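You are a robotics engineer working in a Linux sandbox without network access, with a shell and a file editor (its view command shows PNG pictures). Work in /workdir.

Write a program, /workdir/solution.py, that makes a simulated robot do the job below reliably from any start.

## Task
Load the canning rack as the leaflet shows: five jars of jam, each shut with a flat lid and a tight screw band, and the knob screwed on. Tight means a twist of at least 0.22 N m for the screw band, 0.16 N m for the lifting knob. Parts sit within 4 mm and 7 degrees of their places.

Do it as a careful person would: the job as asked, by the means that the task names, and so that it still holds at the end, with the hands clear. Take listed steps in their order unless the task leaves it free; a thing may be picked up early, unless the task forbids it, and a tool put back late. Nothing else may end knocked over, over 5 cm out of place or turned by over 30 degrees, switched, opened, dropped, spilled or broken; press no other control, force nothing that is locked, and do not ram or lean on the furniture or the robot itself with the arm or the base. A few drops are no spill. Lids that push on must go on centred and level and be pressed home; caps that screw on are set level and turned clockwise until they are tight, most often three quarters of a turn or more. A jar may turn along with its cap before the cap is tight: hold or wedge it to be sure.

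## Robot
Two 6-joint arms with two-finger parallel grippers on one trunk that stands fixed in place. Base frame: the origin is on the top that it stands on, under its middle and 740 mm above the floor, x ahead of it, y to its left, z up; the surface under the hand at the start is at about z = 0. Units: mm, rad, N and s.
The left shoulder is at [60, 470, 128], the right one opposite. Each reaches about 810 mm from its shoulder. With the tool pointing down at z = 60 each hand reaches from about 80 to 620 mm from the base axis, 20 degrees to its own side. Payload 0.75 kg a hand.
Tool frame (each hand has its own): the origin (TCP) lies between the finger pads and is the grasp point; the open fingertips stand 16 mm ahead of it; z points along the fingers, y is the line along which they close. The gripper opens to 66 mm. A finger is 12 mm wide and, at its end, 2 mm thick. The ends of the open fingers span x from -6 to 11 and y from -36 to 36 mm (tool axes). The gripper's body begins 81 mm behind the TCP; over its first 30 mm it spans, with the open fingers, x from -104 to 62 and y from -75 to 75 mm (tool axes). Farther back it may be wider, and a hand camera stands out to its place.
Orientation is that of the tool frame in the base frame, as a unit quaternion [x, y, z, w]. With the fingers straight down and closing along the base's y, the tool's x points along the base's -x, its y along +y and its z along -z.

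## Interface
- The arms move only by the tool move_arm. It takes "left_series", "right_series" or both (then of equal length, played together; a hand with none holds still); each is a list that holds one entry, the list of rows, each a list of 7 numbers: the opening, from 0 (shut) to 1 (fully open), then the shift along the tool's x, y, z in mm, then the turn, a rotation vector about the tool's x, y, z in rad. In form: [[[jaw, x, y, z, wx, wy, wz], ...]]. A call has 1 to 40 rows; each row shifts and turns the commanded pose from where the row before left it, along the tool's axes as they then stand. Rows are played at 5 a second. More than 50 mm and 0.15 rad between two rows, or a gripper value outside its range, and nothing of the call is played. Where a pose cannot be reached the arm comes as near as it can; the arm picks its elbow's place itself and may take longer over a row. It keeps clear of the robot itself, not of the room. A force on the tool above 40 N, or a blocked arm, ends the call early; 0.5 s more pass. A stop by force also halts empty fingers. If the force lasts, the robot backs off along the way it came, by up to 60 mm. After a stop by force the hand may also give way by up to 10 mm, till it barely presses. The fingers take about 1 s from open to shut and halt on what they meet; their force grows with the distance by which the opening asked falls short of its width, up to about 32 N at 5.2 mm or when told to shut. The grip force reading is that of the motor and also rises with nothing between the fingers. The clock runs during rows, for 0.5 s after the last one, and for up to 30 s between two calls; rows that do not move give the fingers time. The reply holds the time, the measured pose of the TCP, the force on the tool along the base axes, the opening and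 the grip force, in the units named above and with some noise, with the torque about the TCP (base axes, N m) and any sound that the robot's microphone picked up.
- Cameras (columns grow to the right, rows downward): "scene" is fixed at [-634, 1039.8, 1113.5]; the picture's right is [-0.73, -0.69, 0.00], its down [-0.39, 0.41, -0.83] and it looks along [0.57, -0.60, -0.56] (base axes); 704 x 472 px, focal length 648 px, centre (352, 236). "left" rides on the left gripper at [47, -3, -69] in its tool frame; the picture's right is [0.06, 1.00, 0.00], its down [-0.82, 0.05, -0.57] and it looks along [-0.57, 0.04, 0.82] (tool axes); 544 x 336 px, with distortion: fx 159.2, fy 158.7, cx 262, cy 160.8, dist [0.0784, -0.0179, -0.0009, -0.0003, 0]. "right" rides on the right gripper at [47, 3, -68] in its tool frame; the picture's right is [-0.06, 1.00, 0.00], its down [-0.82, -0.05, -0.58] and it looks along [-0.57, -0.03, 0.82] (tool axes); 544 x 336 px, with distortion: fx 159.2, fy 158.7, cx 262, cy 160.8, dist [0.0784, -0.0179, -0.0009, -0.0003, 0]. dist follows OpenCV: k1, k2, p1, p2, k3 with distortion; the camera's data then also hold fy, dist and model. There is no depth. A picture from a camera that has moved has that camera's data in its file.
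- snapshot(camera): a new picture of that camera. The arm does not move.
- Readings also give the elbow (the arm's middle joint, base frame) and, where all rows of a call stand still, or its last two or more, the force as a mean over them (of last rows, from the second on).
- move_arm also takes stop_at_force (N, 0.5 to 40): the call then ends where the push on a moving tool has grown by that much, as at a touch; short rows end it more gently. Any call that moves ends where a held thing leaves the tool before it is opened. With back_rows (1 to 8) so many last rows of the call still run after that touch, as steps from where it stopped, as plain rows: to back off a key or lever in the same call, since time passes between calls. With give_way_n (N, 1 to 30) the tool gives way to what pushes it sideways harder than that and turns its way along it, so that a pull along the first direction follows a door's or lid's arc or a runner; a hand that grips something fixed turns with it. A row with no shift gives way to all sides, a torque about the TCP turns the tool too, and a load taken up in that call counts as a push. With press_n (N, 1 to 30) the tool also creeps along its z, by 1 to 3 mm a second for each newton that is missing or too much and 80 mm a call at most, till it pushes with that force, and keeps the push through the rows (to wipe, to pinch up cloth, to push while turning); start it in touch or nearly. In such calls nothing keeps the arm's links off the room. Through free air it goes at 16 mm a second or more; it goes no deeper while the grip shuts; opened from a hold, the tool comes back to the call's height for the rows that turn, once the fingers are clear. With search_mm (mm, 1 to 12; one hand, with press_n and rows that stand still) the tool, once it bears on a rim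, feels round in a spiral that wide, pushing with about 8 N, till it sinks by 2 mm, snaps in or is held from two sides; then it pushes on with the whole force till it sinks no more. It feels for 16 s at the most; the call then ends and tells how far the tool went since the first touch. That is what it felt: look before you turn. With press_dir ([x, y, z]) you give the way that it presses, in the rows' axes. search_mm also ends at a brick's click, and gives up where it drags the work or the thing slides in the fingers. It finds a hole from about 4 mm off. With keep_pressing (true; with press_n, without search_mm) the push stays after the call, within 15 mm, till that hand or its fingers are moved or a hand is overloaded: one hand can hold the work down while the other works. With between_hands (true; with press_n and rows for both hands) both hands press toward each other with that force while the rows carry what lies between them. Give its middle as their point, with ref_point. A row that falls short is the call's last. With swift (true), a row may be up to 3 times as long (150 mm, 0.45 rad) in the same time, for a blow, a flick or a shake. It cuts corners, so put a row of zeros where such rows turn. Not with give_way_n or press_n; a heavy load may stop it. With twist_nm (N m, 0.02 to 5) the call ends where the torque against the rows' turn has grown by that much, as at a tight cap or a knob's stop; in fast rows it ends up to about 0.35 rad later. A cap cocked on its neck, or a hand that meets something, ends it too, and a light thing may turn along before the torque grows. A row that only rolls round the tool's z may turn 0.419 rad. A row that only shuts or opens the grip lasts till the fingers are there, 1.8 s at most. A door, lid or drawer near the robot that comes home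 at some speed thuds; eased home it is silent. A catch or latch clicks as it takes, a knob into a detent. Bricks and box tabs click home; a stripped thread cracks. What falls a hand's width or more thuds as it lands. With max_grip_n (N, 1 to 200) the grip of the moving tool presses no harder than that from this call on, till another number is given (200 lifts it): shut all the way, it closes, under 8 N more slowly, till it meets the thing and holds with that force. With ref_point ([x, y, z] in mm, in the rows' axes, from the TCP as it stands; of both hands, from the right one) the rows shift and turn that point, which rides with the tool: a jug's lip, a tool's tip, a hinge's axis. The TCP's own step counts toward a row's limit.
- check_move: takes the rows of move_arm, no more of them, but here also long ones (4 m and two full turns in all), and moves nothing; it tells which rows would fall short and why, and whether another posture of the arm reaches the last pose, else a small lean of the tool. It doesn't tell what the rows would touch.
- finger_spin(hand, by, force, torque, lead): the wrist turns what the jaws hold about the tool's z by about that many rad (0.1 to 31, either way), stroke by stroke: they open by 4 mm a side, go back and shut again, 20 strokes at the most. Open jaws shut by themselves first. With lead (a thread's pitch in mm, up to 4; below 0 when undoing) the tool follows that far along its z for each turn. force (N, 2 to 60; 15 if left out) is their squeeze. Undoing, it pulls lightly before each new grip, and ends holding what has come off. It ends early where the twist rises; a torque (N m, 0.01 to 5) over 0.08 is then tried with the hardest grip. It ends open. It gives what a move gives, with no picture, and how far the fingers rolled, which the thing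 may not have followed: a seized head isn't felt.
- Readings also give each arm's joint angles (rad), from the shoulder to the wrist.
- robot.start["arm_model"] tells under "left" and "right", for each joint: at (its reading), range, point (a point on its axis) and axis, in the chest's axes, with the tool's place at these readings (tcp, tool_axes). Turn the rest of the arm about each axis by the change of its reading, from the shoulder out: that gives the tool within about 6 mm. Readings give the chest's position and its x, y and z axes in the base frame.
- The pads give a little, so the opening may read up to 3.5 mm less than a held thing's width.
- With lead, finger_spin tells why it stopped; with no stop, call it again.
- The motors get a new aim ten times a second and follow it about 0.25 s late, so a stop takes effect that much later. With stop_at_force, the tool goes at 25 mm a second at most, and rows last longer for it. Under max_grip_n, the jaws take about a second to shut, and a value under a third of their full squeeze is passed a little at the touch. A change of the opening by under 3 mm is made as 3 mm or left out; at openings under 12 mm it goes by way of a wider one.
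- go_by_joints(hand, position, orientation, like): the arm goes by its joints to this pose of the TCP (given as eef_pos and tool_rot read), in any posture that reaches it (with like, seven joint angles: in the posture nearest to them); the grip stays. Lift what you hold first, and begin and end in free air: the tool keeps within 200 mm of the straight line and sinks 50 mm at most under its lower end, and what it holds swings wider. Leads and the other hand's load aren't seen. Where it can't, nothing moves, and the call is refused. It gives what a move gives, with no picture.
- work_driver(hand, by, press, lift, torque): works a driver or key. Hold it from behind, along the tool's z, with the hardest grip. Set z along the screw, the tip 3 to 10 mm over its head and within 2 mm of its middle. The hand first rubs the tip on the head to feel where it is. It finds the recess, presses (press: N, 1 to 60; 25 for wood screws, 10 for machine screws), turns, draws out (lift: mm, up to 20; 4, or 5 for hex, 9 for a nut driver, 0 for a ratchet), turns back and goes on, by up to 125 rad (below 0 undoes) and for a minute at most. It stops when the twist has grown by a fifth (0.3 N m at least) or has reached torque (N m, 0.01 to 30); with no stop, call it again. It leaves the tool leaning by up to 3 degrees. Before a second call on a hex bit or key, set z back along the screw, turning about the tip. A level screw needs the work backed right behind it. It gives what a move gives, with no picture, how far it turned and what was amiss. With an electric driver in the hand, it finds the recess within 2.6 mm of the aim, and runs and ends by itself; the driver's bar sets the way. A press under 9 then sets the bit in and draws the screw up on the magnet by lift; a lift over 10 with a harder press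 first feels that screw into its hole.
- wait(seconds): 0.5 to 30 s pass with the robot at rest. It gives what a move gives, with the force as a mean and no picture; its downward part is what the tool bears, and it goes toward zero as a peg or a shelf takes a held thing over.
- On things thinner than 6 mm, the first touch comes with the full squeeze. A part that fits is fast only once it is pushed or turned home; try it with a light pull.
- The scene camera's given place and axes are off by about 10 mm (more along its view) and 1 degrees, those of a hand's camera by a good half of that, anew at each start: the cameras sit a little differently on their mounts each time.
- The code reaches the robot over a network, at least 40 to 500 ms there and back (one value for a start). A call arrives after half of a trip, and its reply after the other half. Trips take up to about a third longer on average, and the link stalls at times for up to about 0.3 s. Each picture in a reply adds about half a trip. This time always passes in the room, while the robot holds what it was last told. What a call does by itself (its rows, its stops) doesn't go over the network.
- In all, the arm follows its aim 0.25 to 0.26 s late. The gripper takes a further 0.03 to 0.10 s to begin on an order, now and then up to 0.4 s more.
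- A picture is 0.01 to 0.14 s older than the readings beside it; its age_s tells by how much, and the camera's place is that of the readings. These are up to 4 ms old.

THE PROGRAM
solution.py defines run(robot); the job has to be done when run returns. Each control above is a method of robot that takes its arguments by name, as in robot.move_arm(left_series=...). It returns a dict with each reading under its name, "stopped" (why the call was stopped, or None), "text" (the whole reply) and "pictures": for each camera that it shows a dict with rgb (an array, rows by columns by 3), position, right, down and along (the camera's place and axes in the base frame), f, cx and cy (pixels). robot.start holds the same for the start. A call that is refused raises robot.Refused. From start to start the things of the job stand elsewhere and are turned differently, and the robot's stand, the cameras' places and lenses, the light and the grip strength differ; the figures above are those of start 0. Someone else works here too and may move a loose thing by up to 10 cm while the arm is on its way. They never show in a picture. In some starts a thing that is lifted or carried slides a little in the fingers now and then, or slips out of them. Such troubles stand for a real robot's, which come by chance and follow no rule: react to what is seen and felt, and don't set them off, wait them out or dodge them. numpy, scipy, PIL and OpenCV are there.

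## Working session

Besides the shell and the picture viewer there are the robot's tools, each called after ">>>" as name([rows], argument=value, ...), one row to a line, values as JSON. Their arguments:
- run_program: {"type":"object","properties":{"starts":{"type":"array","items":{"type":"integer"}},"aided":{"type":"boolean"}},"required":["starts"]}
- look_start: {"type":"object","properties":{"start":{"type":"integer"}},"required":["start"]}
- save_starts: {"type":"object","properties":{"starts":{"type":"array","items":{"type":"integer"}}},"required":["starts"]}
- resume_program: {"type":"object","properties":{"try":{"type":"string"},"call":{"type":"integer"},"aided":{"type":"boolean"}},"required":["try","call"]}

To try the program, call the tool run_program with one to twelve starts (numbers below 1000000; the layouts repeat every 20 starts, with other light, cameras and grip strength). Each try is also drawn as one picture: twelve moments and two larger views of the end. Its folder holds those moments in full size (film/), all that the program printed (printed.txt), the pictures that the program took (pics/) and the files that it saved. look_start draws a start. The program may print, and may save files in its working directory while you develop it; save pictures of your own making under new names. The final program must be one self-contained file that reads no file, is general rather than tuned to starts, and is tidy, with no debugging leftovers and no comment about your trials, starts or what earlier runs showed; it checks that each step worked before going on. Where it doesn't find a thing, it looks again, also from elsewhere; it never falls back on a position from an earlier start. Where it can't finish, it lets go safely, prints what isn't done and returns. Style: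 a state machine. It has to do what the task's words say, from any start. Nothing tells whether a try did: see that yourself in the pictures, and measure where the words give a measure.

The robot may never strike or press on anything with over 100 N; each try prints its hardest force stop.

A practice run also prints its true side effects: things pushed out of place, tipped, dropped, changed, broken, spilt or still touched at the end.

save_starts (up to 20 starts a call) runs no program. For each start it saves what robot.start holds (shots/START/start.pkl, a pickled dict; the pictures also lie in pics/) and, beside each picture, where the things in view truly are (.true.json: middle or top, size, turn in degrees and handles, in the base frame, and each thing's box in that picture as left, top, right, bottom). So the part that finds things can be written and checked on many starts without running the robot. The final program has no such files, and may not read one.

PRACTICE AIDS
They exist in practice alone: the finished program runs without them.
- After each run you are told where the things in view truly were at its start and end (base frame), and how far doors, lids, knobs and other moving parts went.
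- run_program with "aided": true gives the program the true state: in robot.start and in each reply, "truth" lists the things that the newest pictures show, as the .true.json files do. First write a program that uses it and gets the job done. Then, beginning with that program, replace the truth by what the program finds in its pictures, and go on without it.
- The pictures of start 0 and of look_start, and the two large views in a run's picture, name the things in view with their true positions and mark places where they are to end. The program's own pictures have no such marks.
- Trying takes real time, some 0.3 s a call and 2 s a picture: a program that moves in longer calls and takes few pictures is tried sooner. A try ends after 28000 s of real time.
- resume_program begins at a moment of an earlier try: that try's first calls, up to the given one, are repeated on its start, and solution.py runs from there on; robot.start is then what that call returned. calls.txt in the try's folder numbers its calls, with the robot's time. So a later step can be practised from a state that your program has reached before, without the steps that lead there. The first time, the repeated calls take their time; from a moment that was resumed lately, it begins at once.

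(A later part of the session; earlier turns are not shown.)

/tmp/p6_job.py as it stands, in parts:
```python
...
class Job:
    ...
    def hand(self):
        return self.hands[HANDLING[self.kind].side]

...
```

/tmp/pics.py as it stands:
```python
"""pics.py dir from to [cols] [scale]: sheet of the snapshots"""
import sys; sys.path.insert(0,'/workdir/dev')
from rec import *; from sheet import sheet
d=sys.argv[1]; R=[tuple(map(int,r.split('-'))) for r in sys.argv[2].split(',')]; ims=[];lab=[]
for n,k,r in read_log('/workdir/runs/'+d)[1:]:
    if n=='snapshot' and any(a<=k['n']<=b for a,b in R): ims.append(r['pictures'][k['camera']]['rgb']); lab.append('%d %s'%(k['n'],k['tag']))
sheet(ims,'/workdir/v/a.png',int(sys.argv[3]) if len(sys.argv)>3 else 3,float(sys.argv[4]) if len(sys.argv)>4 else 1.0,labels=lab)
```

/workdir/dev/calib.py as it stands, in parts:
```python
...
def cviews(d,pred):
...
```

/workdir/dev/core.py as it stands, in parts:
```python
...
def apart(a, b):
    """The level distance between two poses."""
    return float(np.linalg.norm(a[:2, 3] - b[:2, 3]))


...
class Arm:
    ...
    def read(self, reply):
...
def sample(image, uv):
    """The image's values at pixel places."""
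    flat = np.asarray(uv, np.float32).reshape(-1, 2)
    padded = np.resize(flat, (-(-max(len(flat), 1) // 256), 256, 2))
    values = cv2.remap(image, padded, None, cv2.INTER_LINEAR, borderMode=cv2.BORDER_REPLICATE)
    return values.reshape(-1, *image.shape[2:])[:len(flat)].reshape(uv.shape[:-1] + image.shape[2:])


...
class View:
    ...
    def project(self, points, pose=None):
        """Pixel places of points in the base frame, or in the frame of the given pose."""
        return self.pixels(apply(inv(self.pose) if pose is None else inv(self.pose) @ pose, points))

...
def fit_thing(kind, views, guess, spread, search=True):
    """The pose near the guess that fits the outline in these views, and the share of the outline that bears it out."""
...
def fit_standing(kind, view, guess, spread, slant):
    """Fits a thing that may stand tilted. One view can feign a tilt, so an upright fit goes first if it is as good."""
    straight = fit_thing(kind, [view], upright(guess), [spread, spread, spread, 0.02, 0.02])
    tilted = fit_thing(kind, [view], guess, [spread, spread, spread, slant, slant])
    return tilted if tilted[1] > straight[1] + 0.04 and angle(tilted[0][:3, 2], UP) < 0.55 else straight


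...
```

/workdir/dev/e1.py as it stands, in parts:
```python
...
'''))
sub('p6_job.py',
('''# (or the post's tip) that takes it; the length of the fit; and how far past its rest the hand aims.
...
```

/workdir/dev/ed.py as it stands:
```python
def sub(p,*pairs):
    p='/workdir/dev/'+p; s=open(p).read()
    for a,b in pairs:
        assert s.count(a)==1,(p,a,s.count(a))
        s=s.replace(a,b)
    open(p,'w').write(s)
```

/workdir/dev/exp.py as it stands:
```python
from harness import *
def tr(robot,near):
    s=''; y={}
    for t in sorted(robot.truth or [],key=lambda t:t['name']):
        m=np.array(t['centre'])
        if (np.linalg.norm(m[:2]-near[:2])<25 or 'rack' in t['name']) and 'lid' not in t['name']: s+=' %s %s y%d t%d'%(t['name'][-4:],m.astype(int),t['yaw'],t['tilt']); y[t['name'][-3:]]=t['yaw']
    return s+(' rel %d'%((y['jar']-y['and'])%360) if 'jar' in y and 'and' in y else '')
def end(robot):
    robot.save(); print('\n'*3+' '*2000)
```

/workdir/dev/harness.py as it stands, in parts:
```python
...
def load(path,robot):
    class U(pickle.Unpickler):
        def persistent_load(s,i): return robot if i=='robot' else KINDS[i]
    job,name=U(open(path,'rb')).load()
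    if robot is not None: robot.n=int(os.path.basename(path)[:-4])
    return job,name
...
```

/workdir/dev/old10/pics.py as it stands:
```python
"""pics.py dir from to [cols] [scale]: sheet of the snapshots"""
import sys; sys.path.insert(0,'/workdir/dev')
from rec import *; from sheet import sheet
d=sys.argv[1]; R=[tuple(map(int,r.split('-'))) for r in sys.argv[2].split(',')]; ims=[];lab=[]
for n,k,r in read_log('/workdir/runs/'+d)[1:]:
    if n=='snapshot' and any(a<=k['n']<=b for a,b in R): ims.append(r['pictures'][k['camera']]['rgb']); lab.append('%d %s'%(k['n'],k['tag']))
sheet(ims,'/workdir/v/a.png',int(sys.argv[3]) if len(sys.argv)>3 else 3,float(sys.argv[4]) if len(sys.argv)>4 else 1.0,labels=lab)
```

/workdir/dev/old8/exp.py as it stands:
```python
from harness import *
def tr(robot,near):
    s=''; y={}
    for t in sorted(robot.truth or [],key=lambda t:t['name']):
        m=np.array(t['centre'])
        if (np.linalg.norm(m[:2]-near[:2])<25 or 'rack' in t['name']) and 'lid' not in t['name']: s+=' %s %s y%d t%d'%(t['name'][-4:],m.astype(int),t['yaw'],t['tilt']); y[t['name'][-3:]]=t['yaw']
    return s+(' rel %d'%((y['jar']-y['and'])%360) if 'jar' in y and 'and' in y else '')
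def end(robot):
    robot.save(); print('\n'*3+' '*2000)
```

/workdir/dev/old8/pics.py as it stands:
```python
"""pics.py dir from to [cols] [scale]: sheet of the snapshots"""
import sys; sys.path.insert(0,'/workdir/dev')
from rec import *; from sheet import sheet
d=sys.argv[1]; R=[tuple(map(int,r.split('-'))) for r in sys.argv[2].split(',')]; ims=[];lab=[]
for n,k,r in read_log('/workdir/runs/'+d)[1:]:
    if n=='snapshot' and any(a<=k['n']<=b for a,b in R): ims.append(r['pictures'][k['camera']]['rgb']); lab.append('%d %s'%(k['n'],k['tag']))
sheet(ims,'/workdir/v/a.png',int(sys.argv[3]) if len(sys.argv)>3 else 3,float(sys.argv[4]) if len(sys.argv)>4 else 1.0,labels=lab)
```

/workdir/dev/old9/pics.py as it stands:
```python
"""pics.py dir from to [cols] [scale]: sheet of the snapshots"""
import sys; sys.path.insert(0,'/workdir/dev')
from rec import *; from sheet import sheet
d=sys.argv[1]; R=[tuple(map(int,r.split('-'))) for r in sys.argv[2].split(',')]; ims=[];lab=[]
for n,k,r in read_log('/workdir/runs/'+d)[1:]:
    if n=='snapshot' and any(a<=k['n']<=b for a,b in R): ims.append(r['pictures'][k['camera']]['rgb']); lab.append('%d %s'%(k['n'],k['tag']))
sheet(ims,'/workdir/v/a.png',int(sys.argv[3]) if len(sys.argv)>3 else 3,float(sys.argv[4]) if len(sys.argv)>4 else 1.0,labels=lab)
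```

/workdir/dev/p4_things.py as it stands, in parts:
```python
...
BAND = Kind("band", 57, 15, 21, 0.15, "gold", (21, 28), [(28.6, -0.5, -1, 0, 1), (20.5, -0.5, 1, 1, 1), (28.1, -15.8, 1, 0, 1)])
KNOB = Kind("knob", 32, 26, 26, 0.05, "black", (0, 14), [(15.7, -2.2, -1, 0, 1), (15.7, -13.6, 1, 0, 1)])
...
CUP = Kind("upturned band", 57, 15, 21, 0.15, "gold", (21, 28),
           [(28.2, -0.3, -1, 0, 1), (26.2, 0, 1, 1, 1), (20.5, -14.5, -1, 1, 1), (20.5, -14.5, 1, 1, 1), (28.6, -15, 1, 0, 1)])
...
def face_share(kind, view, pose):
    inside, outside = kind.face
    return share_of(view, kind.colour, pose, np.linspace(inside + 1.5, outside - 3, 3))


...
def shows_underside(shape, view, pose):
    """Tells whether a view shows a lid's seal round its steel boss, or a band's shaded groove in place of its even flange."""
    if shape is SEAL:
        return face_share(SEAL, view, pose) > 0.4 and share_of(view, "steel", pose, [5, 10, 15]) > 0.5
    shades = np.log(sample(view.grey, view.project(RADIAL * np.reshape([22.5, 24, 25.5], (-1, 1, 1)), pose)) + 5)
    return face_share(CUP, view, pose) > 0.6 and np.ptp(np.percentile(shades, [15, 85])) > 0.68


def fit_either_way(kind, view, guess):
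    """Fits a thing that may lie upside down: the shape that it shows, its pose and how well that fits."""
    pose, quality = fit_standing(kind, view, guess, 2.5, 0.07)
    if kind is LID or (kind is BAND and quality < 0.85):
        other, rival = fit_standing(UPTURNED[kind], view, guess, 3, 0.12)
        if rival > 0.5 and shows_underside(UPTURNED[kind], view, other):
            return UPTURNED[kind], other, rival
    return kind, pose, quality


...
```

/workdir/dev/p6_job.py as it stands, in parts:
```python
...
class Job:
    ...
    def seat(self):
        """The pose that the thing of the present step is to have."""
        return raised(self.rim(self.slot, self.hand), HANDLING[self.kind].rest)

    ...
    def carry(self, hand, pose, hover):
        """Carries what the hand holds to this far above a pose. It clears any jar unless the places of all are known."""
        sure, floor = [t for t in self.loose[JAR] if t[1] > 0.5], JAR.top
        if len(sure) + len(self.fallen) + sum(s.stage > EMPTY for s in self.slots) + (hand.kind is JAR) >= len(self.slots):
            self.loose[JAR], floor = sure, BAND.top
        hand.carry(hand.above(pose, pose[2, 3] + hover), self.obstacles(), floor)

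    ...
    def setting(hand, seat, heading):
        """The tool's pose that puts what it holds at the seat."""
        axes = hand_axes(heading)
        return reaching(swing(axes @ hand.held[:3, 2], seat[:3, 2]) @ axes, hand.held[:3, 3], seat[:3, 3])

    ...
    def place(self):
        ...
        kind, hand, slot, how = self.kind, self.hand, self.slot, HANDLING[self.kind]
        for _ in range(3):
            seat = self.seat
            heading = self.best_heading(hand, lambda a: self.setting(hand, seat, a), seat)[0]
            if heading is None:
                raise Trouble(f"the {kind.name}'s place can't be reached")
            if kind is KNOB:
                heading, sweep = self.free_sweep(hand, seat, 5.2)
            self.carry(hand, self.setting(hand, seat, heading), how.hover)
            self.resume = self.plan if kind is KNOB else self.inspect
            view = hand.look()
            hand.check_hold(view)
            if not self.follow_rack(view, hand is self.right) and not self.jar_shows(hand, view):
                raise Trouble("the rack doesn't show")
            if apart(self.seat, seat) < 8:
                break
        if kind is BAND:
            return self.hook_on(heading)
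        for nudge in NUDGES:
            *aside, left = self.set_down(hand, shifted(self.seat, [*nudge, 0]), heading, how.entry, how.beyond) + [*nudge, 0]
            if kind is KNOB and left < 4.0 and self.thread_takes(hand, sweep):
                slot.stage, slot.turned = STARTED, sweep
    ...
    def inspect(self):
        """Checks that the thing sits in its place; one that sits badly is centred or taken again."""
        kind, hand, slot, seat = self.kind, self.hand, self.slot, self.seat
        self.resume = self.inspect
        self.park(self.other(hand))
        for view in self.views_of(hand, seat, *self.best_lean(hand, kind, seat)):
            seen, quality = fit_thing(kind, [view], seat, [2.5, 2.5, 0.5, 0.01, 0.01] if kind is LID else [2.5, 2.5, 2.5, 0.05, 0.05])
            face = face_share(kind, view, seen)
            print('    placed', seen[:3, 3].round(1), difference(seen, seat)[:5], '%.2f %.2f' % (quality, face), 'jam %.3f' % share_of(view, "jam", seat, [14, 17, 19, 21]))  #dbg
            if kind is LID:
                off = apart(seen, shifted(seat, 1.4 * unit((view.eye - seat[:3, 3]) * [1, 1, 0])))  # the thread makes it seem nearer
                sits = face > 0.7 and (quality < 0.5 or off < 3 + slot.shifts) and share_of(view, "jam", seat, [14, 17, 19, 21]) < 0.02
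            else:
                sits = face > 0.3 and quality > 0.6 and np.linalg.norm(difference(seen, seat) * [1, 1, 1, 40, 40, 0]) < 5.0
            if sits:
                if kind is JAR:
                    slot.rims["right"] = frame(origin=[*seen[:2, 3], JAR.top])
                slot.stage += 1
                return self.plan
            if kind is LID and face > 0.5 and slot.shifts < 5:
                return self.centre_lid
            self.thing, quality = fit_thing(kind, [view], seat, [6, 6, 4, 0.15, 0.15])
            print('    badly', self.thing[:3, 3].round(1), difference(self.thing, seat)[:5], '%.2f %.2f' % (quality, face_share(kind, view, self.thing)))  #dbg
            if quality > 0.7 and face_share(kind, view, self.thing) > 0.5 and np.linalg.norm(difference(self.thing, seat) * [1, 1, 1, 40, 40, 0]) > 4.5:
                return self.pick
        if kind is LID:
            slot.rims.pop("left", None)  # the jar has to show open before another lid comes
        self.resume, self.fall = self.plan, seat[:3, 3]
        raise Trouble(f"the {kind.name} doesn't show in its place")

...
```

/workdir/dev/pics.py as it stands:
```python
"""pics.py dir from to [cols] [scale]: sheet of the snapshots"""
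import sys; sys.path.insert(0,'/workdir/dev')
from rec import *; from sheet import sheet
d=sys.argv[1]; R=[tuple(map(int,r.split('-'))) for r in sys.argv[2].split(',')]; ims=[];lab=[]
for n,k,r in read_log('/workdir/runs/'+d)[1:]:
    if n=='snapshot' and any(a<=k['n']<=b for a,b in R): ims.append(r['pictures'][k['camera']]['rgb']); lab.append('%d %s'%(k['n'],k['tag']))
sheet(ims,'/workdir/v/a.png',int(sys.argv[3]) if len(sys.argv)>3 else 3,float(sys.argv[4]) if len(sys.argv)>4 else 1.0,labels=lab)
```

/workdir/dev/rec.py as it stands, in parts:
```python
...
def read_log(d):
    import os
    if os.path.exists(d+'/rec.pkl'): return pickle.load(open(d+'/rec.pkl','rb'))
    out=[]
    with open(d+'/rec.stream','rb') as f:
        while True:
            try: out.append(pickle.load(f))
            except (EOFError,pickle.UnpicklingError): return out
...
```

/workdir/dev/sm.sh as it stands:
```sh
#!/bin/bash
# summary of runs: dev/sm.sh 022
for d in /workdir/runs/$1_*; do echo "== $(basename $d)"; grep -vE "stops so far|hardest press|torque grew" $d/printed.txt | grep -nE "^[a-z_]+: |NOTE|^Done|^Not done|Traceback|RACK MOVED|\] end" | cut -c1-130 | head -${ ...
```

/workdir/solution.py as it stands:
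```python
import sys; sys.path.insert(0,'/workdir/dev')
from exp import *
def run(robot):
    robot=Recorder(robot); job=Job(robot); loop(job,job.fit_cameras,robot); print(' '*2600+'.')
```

```bash
cd /workdir; dev/sm.sh 042 10; grep -h "    knob [0-9]" runs/042_*/printed.txt | cut -c1-70 | tr '\n' ';'; echo; grep -h sits runs/042_*/printed.txt | tr -d '[]' | awk '{print $4, $8, $9}' | sort -n | tail -4; grep -h sits runs/042_*/printed.txt | tr -d '[]' | awk '{print $8}' | sort -n | tail -4
```

```text
== 042_start237
340:pick: the band isn't where it was seen
430:tighten: it found no way there; nothing moved
510:Done: five jars are shut tight in the rack, and the knob is screwed on.
511:[775] end [5, 5, 5, 5, 5] 5
== 042_start238
506:Done: five jars are shut tight in the rack, and the knob is screwed on.
507:[772] end [5, 5, 5, 5, 5] 5
== 042_start239
68:    NOTE 120 stopped in row 12 (right hand): the held thing left the tool; the commanded pose is now the measured one
69:place: the right arm stopped on its way: stopped in row 12 (right hand): the held thing left the tool; the commanded pose is no
278:    NOTE 379 stopped in row 4 (left hand): the held thing left the tool; the commanded pose is now the measured one
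279:place: the left arm stopped on its way: stopped in row 4 (left hand): the held thing left the tool; the commanded pose is now 
537:Done: five jars are shut tight in the rack, and the knob is screwed on.
538:[826] end [5, 5, 5, 5, 5] 5
== 042_start244
136:    NOTE 205 stopped in row 13 (right hand): the held thing left the tool; the commanded pose is now the measured one
137:place: the right arm stopped on its way: stopped in row 13 (right hand): the held thing left the tool; the commanded pose is n
208:    NOTE 300 stopped in row 28 (left hand): the held thing left the tool; the commanded pose is now the measured one
209:place: the left arm stopped on its way: stopped in row 28 (left hand): the held thing left the tool; the commanded pose is now
261:place: the lid doesn't go into its place
391:place: the band doesn't go over the lid
662:Done: five jars are shut tight in the rack, and the knob is screwed on.
663:[988] end [5, 5, 5, 5, 5] 5
== 042_start246
545:Done: five jars are shut tight in the rack, and the knob is screwed on.
546:[852] end [5, 5, 5, 5, 5] 5
== 042_start247
379:pick: the left arm stopped on its way: it fell short
544:Done: five jars are shut tight in the rack, and the knob is screwed on.
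545:[834] end [5, 5, 5, 5, 5] 5
== 042_start249
503:Done: five jars are shut tight in the rack, and the knob is screwed on.
504:[774] end [5, 5, 5, 5, 5] 5
== 042_start250
109:    NOTE 168 stopped in row 5 (right hand): the held thing left the tool; the commanded pose is now the measured one
110:pick: the right arm stopped on its way: stopped in row 5 (right hand): the held thing left the tool; the commanded pose is now
516:Done: five jars are shut tight in the rack, and the knob is screwed on.
517:[810] end [5, 5, 5, 5, 5] 5
== 042_start251
84:pick: the jar isn't where it was seen
514:Done: five jars are shut tight in the rack, and the knob is screwed on.
515:[781] end [5, 5, 5, 5, 5] 5
== 042_start253
24:    NOTE 72 stopped in row 12 (right hand): the held thing left the tool; the commanded pose is now the measured one
25:place: the right arm stopped on its way: stopped in row 12 (right hand): the held thing left the tool; the commanded pose is no
108:    NOTE 168 stopped in row 11 (right hand): the held thing left the tool; the commanded pose is now the measured one
109:place: the right arm stopped on its way: stopped in row 11 (right hand): the held thing left the tool; the commanded pose is n
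518:Done: five jars are shut tight in the rack, and the knob is screwed on.
519:[785] end [5, 5, 5, 5, 5] 5
== 042_start254
521:Done: five jars are shut tight in the rack, and the knob is screwed on.
522:[793] end [5, 5, 5, 5, 5] 5
== 042_start256
517:Done: five jars are shut tight in the rack, and the knob is screwed on.
518:[804] end [5, 5, 5, 5, 5] 5
    knob 37.65839761452922 True [-1.71 -4.11];    knob 37.66265632325623 True [-1.09 -5.31];    knob 37.83869657917321 True [ -4.29 -13.73];    knob 37.76417582130985 True [ -5.36 -13.97];    knob 37.6825016638342 True [-2.15 -7.6 ];    knob 37.554617956442776 True [-2.47 -4.54];    knob 37.6715393570694 True [-3.89 -8.8 ];    knob 37.62945417600712 True [ -3.82 -10.61];    knob 37.66406569642027 True [-3.35 -8.04];    knob 37.61449141032641 True [ 1.96 -1.51];    knob 37.66135913845806 True [ 0.66 -2.82];    knob 37.64066781834238 True [-1.09 -4.76];
2.34 0.01 0.95
3.07 0.00 0.97
3.63 0.02 0.97
10.97 0.02 0.93
0.02
0.02
0.03
0.05
```

```bash
cd /workdir; sed -n 372,392p runs/042_start247/printed.txt | cut -c1-150; echo; sed -n 424,434p runs/042_start237/printed.txt | cut -c1-150; echo; sed -n 232,275p runs/042_start244/printed.txt | grep -v inch | cut -c1-130; python3 - <<'E'
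import sys; sys.path.insert(0,'/workdir/dev')
from rec import read_log
for n,k,r in read_log('/workdir/runs/042_start247')[1:]:
    if n=='move_arm' and 'reach' in r['text']: print(k['n'],[l for l in r['text'].splitlines() if 'reach' in l])
E
```

```text
[484] plan band 1 t=895
[484] find band 2 t=895
    guess [217.69 398.96  15.7 ] [-0.09  0.13  0.99] -0.08 0.3771437111759376
[486] pick band 2 t=900
    near [217.7 392.8  21.8] [-0.01  0.04  1.  ] 0.70 1.00 -0.24 upturned band
    near [216.9 393.9  21.3] [-0.02  0.15  0.99] 0.75 1.00 0.0 
    near [216.9 393.9  21.1] [-0.06  0.2   0.98] 0.88 1.00 0.0 upturned band
pick: the left arm stopped on its way: it fell short
    TROUBLE
[496] recover band 2 t=918
[500] plan band 2 t=925
[500] find band 2 t=925
    guess [217.15 398.67  16.15] [-0.09  0.13  0.99] -0.08 0.3743585515960207
[504] pick band 2 t=934
    near [218.2 392.3  22. ] [-0.01  0.03  1.  ] 0.69 0.99 -0.16 upturned band
    near [216.6 393.8  23.1] [-0.03  0.05  1.  ] 0.70 1.00 0.0 
    near [216.8 393.5  22.7] [-0.04  0.04  1.  ] 0.67 1.00 0.0 
      inch [-0.33  0.25 -0.53]
    at [-1.52  0.6   0.31] [-0.    0.   -0.01]
    held [0.7 0.4 9.2] [ 0.18  0.08 -0.98] 0.89 was [1.5 0.  5.1] [-0. -0. -1.] 56.0
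[517] place band 2 t=954

      twist 0.28 0.19
      twist 0.40 0.26
      twist 0.55 0.41
[616] plan band 0 t=1119
[616] tighten band 3 t=1119
    hands (np.float64(7.253588029839252), 'right', np.float64(-2.2999999999999994))
tighten: it found no way there; nothing moved
    TROUBLE
[616] recover band 3 t=1119
[619] plan band 3 t=1126
[619] tighten band 3 t=1126

      down 5.6 [ 0.89  0.66 10.05] [-4.6, 15.1, 5.5]
    held [ 0.9 -0.  10.5] [-0.29 -0.01 -0.96] 0.88 was [ 0.8 -0.3 10.6] [-0.29 -0.02 -0.96] 48.8
      down 5.6 [ 0.29 -0.11 10.35] [-1.1, 3.9, 4.3]
    held [ 1.1  0.  10.1] [-0.3  -0.01 -0.95] 0.90 was [ 0.8 -0.3 10.6] [-0.29 -0.02 -0.96] 48.8
      down 5.6 [ 1.21 -0.2  10.44] [-3.5, 11.9, 4.4]
    held [ 0.9  0.  10.4] [-0.29 -0.01 -0.96] 0.86 was [ 0.8 -0.3 10.6] [-0.29 -0.02 -0.96] 48.8
      down 5.6 [ 0.02 -0.61 10.43] [-4.1, 12.2, 4.5]
    held [ 1.  -0.1 10.3] [-0.29 -0.01 -0.96] 0.94 was [ 0.8 -0.3 10.6] [-0.29 -0.02 -0.96] 48.8
      down 5.6 [-0.27 -0.58 10.61] [-4.4, 14.9, 4.8]
    held [ 1.   0.  10.2] [-0.29 -0.01 -0.96] 0.90 was [ 0.8 -0.3 10.6] [-0.29 -0.02 -0.96] 48.8
      down 5.6 [-0.26 -0.72 10.  ] [-4.6, 15.0, 4.1]
    held [ 1.   0.1 10.3] [-0.29 -0.01 -0.96] 0.90 was [ 0.8 -0.3 10.6] [-0.29 -0.02 -0.96] 48.8
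place: the lid doesn't go into its place
    TROUBLE
[366] recover lid 0 t=645
    held [ 0.9 -0.  10.5] [-0.29 -0.01 -0.96] 0.90 was [ 0.8 -0.3 10.6] [-0.29 -0.02 -0.96] 48.8
    carry [114.  74.  51.  51.  51.  51.  66.] 0.0 [292.  97.]
      down 2.2 [-0.36  0.46  2.17] [-2.5, 3.1, 2.2]
[378] inspect lid 0 t=668
    placed [272.  -65.3  75.7] [ 2.46  1.72  0.96 -0.01 -0.01] 0.33 0.92 jam 0.000
[381] plan lid 0 t=673
[381] seek lid 3 t=673
    rack 29 [-0.71  0.78 -0.49  0.   -0.    0.  ]
496 ["left hand out of reach, approached as far as the arm can: row 2 (row 2: the arm would meet the robot's body; short by 8.0 mm and 0.035 rad)"]
```

```bash
cd /workdir; python3 dev/pics.py 042_start247 487-493,505-507 2 1.0
```

```text
(no output)
```

View /workdir/v/a.png

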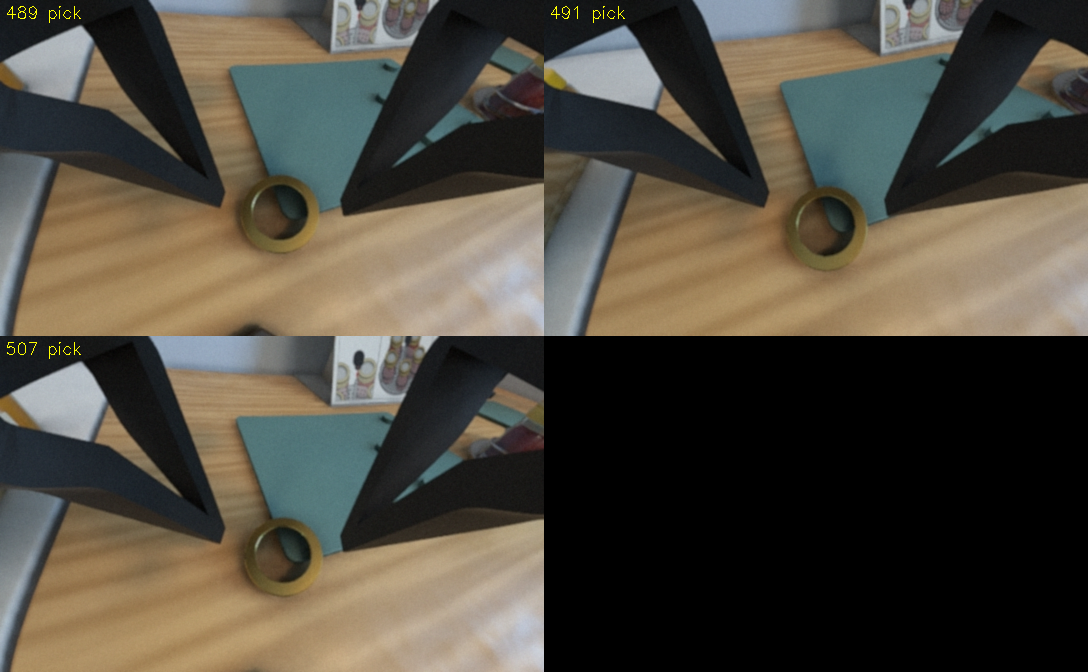

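```bash
cd /workdir; cat > /tmp/s.py <<'E'
import sys,glob; sys.path.insert(0,'/workdir/dev')
from exp import *
from calib import cviews
def uneven(v,p,radii):
    g=np.log(sample(v.grey,v.project(RADIAL*np.reshape(radii,(-1,1,1)),p))+5); return np.ptp(np.percentile(g,[15,85]))
for d in ['041_start143']+['042_start%d'%s for s in (247,244,250,253,256,238)]:
    cks={}
    for f in glob.glob('/workdir/runs/'+d+'/ck/*.pkl'):
        job,name=load(f,None)
        if name=='pick' and job.kind is BAND: cks[int(f.split('/')[-1][:-4])]=job.thing
    job,V=cviews(d,lambda k,r:k['tag']=='pick' and any(0<k['n']-n<12 for n in cks))
    for v in V:
        if v.width<62: continue
        g=cks[max(n for n in cks if n<v.n)]
        a,qa=fit_standing(BAND,v,g,2.5,.07)
        if qa>=.85 or qa<.3: continue
        b,qb=fit_standing(CUP,v,g,3,.12); c,qc=fit_thing(BAND,[v],a,[3,3,3,.15,.15])
        print(d[-3:],v.n,g[:2,3].round(),'q %.2f %.2f %.2f'%(qa,qb,qc),' '.join('%.2f'%uneven(v,p,r) for p in (a,b,c) for r in ([22.5,24,25.5],[24,25])))
E
timeout 560 python3 /tmp/s.py
```

```text
143 826 [68. 74.] q 0.62 0.75 0.59 0.72 0.76 0.73 0.64 0.82 0.75
143 830 [68. 74.] q 0.74 0.89 0.76 1.16 1.25 1.17 1.21 1.15 1.23
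143 944 [ 378. -333.] q 0.71 0.96 0.58 0.75 0.75 0.78 0.82 0.76 0.69
143 946 [ 378. -333.] q 0.72 0.93 0.63 0.87 0.83 0.93 0.97 0.91 0.86
143 989 [277.  92.] q 0.51 0.63 0.49 0.66 0.63 0.60 0.47 0.65 0.64
143 999 [277.  92.] q 0.65 0.69 0.63 0.81 0.84 0.59 0.53 0.82 0.85
143 1001 [277.  92.] q 0.45 0.73 0.45 0.87 0.94 0.59 0.62 0.88 0.94
143 1011 [277.  92.] q 0.48 0.61 0.53 0.86 0.86 0.58 0.50 0.91 0.86
143 1021 [277.  93.] q 0.57 0.74 0.62 0.74 0.85 0.58 0.64 0.74 0.86
143 1031 [277.  93.] q 0.63 0.76 0.56 0.87 0.94 0.66 0.58 0.88 0.96
143 1033 [277.  93.] q 0.49 0.74 0.49 1.06 0.95 0.57 0.53 1.03 1.03
143 1035 [277.  93.] q 0.77 0.71 0.78 0.86 0.87 0.80 0.74 0.85 0.88
247 440 [412. 276.] q 0.79 0.68 0.80 0.35 0.32 0.34 0.33 0.35 0.32
247 462 [338. 390.] q 0.78 0.86 0.76 0.26 0.25 0.26 0.26 0.26 0.25
247 489 [217. 394.] q 0.79 0.70 0.65 0.70 0.73 0.72 0.73 0.71 0.74
247 491 [217. 394.] q 0.77 0.71 0.77 0.63 0.65 0.64 0.64 0.63 0.64
247 495 [217. 394.] q 0.83 0.90 0.82 1.15 1.17 1.18 1.19 1.15 1.17
247 507 [217. 395.] q 0.74 0.69 0.78 0.70 0.72 0.69 0.73 0.70 0.72
247 509 [217. 395.] q 0.76 0.81 0.72 0.61 0.61 0.61 0.62 0.61 0.61
247 511 [217. 395.] q 0.74 0.71 0.73 0.58 0.59 0.57 0.59 0.58 0.59
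244 590 [411. 284.] q 0.84 0.72 0.81 0.41 0.38 0.39 0.38 0.41 0.38
244 623 [227. 447.] q 0.83 0.86 0.79 0.41 0.42 0.39 0.42 0.41 0.42
244 648 [320. 453.] q 0.84 0.91 0.84 0.45 0.44 0.45 0.44 0.45 0.44
```

```bash
cd /workdir; python3 - <<'E'
s=open('/tmp/s.py').read()
s=s.replace("for d in [","""def radial(v,p,radii):
    g=np.log(sample(v.grey,v.project(RADIAL*np.reshape(radii,(-1,1,1)),p))+5); return np.mean(np.ptp(g,axis=0))
for d in [""",1)
s=s.replace("""' '.join('%.2f'%uneven(v,p,r) for p in (a,b,c) for r in ([22.5,24,25.5],[24,25]))""","""' '.join('%.2f'%radial(v,p,r) for p in (a,b) for r in ([22.5,24,25.5],[23,24,25,26,27]))""").replace("qa>=.85","qa>=.9")
open('/tmp/s.py','w').write(s)
E
timeout 560 python3 /tmp/s.py
```

```text
143 778 [503. 275.] q 0.90 0.81 0.90 0.03 0.03 0.03 0.03
143 826 [68. 74.] q 0.62 0.75 0.59 0.32 0.60 0.37 0.68
143 830 [68. 74.] q 0.74 0.89 0.76 0.49 0.76 0.43 0.73
143 944 [ 378. -333.] q 0.71 0.96 0.58 0.40 0.58 0.42 0.55
143 946 [ 378. -333.] q 0.72 0.93 0.63 0.46 0.72 0.50 0.68
143 989 [277.  92.] q 0.51 0.63 0.49 0.38 0.58 0.33 0.50
143 999 [277.  92.] q 0.65 0.69 0.63 0.45 0.64 0.33 0.61
143 1001 [277.  92.] q 0.45 0.73 0.45 0.48 0.72 0.34 0.69
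143 1011 [277.  92.] q 0.48 0.61 0.53 0.45 0.63 0.33 0.60
143 1021 [277.  93.] q 0.57 0.74 0.62 0.41 0.56 0.29 0.51
143 1031 [277.  93.] q 0.63 0.76 0.56 0.48 0.76 0.41 0.62
143 1033 [277.  93.] q 0.49 0.74 0.49 0.55 0.79 0.42 0.72
143 1035 [277.  93.] q 0.77 0.71 0.78 0.43 0.73 0.40 0.63
247 390 [244. 269.] q 0.90 0.83 0.90 0.05 0.08 0.04 0.08
247 440 [412. 276.] q 0.79 0.68 0.80 0.04 0.05 0.04 0.06
247 462 [338. 390.] q 0.78 0.86 0.76 0.05 0.10 0.05 0.18
247 489 [217. 394.] q 0.79 0.70 0.65 0.07 0.07 0.08 0.10
247 491 [217. 394.] q 0.77 0.71 0.77 0.05 0.08 0.05 0.10
247 495 [217. 394.] q 0.83 0.90 0.82 0.06 0.08 0.06 0.09
247 507 [217. 395.] q 0.74 0.69 0.78 0.05 0.08 0.10 0.12
247 509 [217. 395.] q 0.76 0.81 0.72 0.05 0.07 0.05 0.10
247 511 [217. 395.] q 0.74 0.71 0.73 0.04 0.08 0.06 0.13
244 590 [411. 284.] q 0.84 0.72 0.81 0.04 0.06 0.04 0.07
244 623 [227. 447.] q 0.83 0.86 0.79 0.04 0.07 0.05 0.09
244 648 [320. 453.] q 0.84 0.91 0.84 0.04 0.05 0.04 0.08
253 437 [482. 290.] q 0.87 0.87 0.86 0.03 0.04 0.03 0.04
256 403 [432. 231.] q 0.89 0.75 0.89 0.04 0.05 0.03 0.05
256 433 [455. 368.] q 0.86 0.74 0.86 0.05 0.05 0.04 0.05
```

```bash
cd /workdir; cat > /tmp/e.py <<'E'
import sys; sys.path.insert(0,'/workdir/dev')
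from ed import sub
sub('p4_things.py',
('''np.reshape([22.5, 24, 25.5], (-1, 1, 1)), pose)) + 5)
    return face_share(CUP, view, pose) > 0.6 and np.ptp(np.percentile(shades, [15, 85])) > 0.68
''','''np.arange(23, 28).reshape(-1, 1, 1), pose)) + 5)
    return face_share(CUP, view, pose) > 0.6 and np.ptp(shades, axis=0).mean() > 0.36
'''),
('''(kind is BAND and quality < 0.85):''','''(kind is BAND and shows_underside(CUP, view, pose)):'''))
sub('p6_job.py',
('''            self.carry(hand, self.setting(hand, seat, heading), how.hover)
            self.resume = self.plan if kind is KNOB else self.inspect
''','''            try:
                self.carry(hand, self.setting(hand, seat, heading), how.hover)
            finally:
                if kind is not KNOB and apart(hand.pose, seat) < 45:  # what is lost here may land in its place
                    self.resume = self.inspect
'''),
('''        self.resume, self.fall = self.plan, seat[:3, 3]
''','''        self.resume, self.fall = self.plan, seat[:3, 3] if self.fall is None else self.fall
'''),
('''                slot.stage += 1
                return self.plan
''','''                slot.stage, self.fall = slot.stage + 1, None
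                return self.plan
'''))
E
python3 /tmp/e.py; python3 dev/build.py; cat dev/build.py; grep -n "self.fall\b" dev/p6_job.py
```

```text
import glob,sys
def core(): return ''.join(open(f).read() for f in sorted(glob.glob('/workdir/dev/p[0-9]_*.py')))
if __name__=='__main__':
    open('/workdir/dev/core.py','w').write(core())
    if len(sys.argv)>1 and sys.argv[1]=='final':
        head=open('/workdir/dev/head.txt').read()
        open('/workdir/solution.py','w').write(head+''.join(l for l in core().splitlines(True) if not l.rstrip().endswith('#dbg')))
57:        self.rack = self.kind = self.slot = self.thing = self.fall = None
455:        return self.find if self.fall is None else self.seek
513:        hand, place, self.fall = self.hand, self.fall, None
587:        self.fall, options = self.thing[:3, 3], []
610:        middle, self.fall = apply(seat, -MIDDLE[kind] * UP), None
773:                slot.stage, self.fall = slot.stage + 1, None
783:        self.resume, self.fall = self.plan, seat[:3, 3] if self.fall is None else self.fall
953:                self.fall = (self.thing if hand.holds() else hand.pose)[:3, 3]
```

```bash
cd /workdir && ls && cat dev/head.txt && cat dev/build.py && wc -l dev/*.py | tail -40
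```

```text
dev
pics
runs
shots
solution.py
start0
v
"""Loads the canning rack: five jars, a flat lid and a tight screw band on each, and the lifting knob.

The hand cameras first give their own places on the hands and the errors of the joint readings. The right
hand then carries the empty rack to where both arms reach it. Each thing is found, measured from close by,
taken, measured again in the fingers, set in and checked by a picture. One hand holds each jar while the
other twists its band tight. Job is the state machine; a step that did not work is undone and tried anew.
"""
import glob,sys
def core(): return ''.join(open(f).read() for f in sorted(glob.glob('/workdir/dev/p[0-9]_*.py')))
if __name__=='__main__':
    open('/workdir/dev/core.py','w').write(core())
    if len(sys.argv)>1 and sys.argv[1]=='final':
        head=open('/workdir/dev/head.txt').read()
        open('/workdir/solution.py','w').write(head+''.join(l for l in core().splitlines(True) if not l.rstrip().endswith('#dbg')))
    11 dev/kt3.py
    25 dev/lagdata.py
    41 dev/lagfit.py
    31 dev/lib0.py
    16 dev/liddata.py
    11 dev/lidshow.py
    28 dev/lidstat.py
    14 dev/lidtest.py
    22 dev/lidview.py
    20 dev/nomtest.py
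    13 dev/nomtest2.py
   111 dev/p1_base.py
   236 dev/p2_arm.py
   299 dev/p3_view.py
   293 dev/p4_things.py
   239 dev/p5_hand.py
  1001 dev/p6_job.py
     7 dev/pics.py
    11 dev/rack0.py
    23 dev/rack1.py
    41 dev/rack2.py
    16 dev/racktest.py
    31 dev/rec.py
    18 dev/release.py
    21 dev/replay.py
     9 dev/res.py
    19 dev/routetest.py
    14 dev/sheet.py
    12 dev/slips.py
    10 dev/t1.py
    15 dev/t2.py
    27 dev/t3.py
    10 dev/t4.py
    21 dev/t5.py
    14 dev/t6.py
    11 dev/twiststat.py
    17 dev/upset.py
    18 dev/vis0.py
    24 dev/wants.py
  9655 total
```

```bash
cd /workdir && python3 dev/build.py && time python3 dev/dry.py 0 40 2>&1 | tail -50
```

```text
40 of 40 61 s
real	1m1.461s
user	1m1.374s
sys	0m0.236s
```

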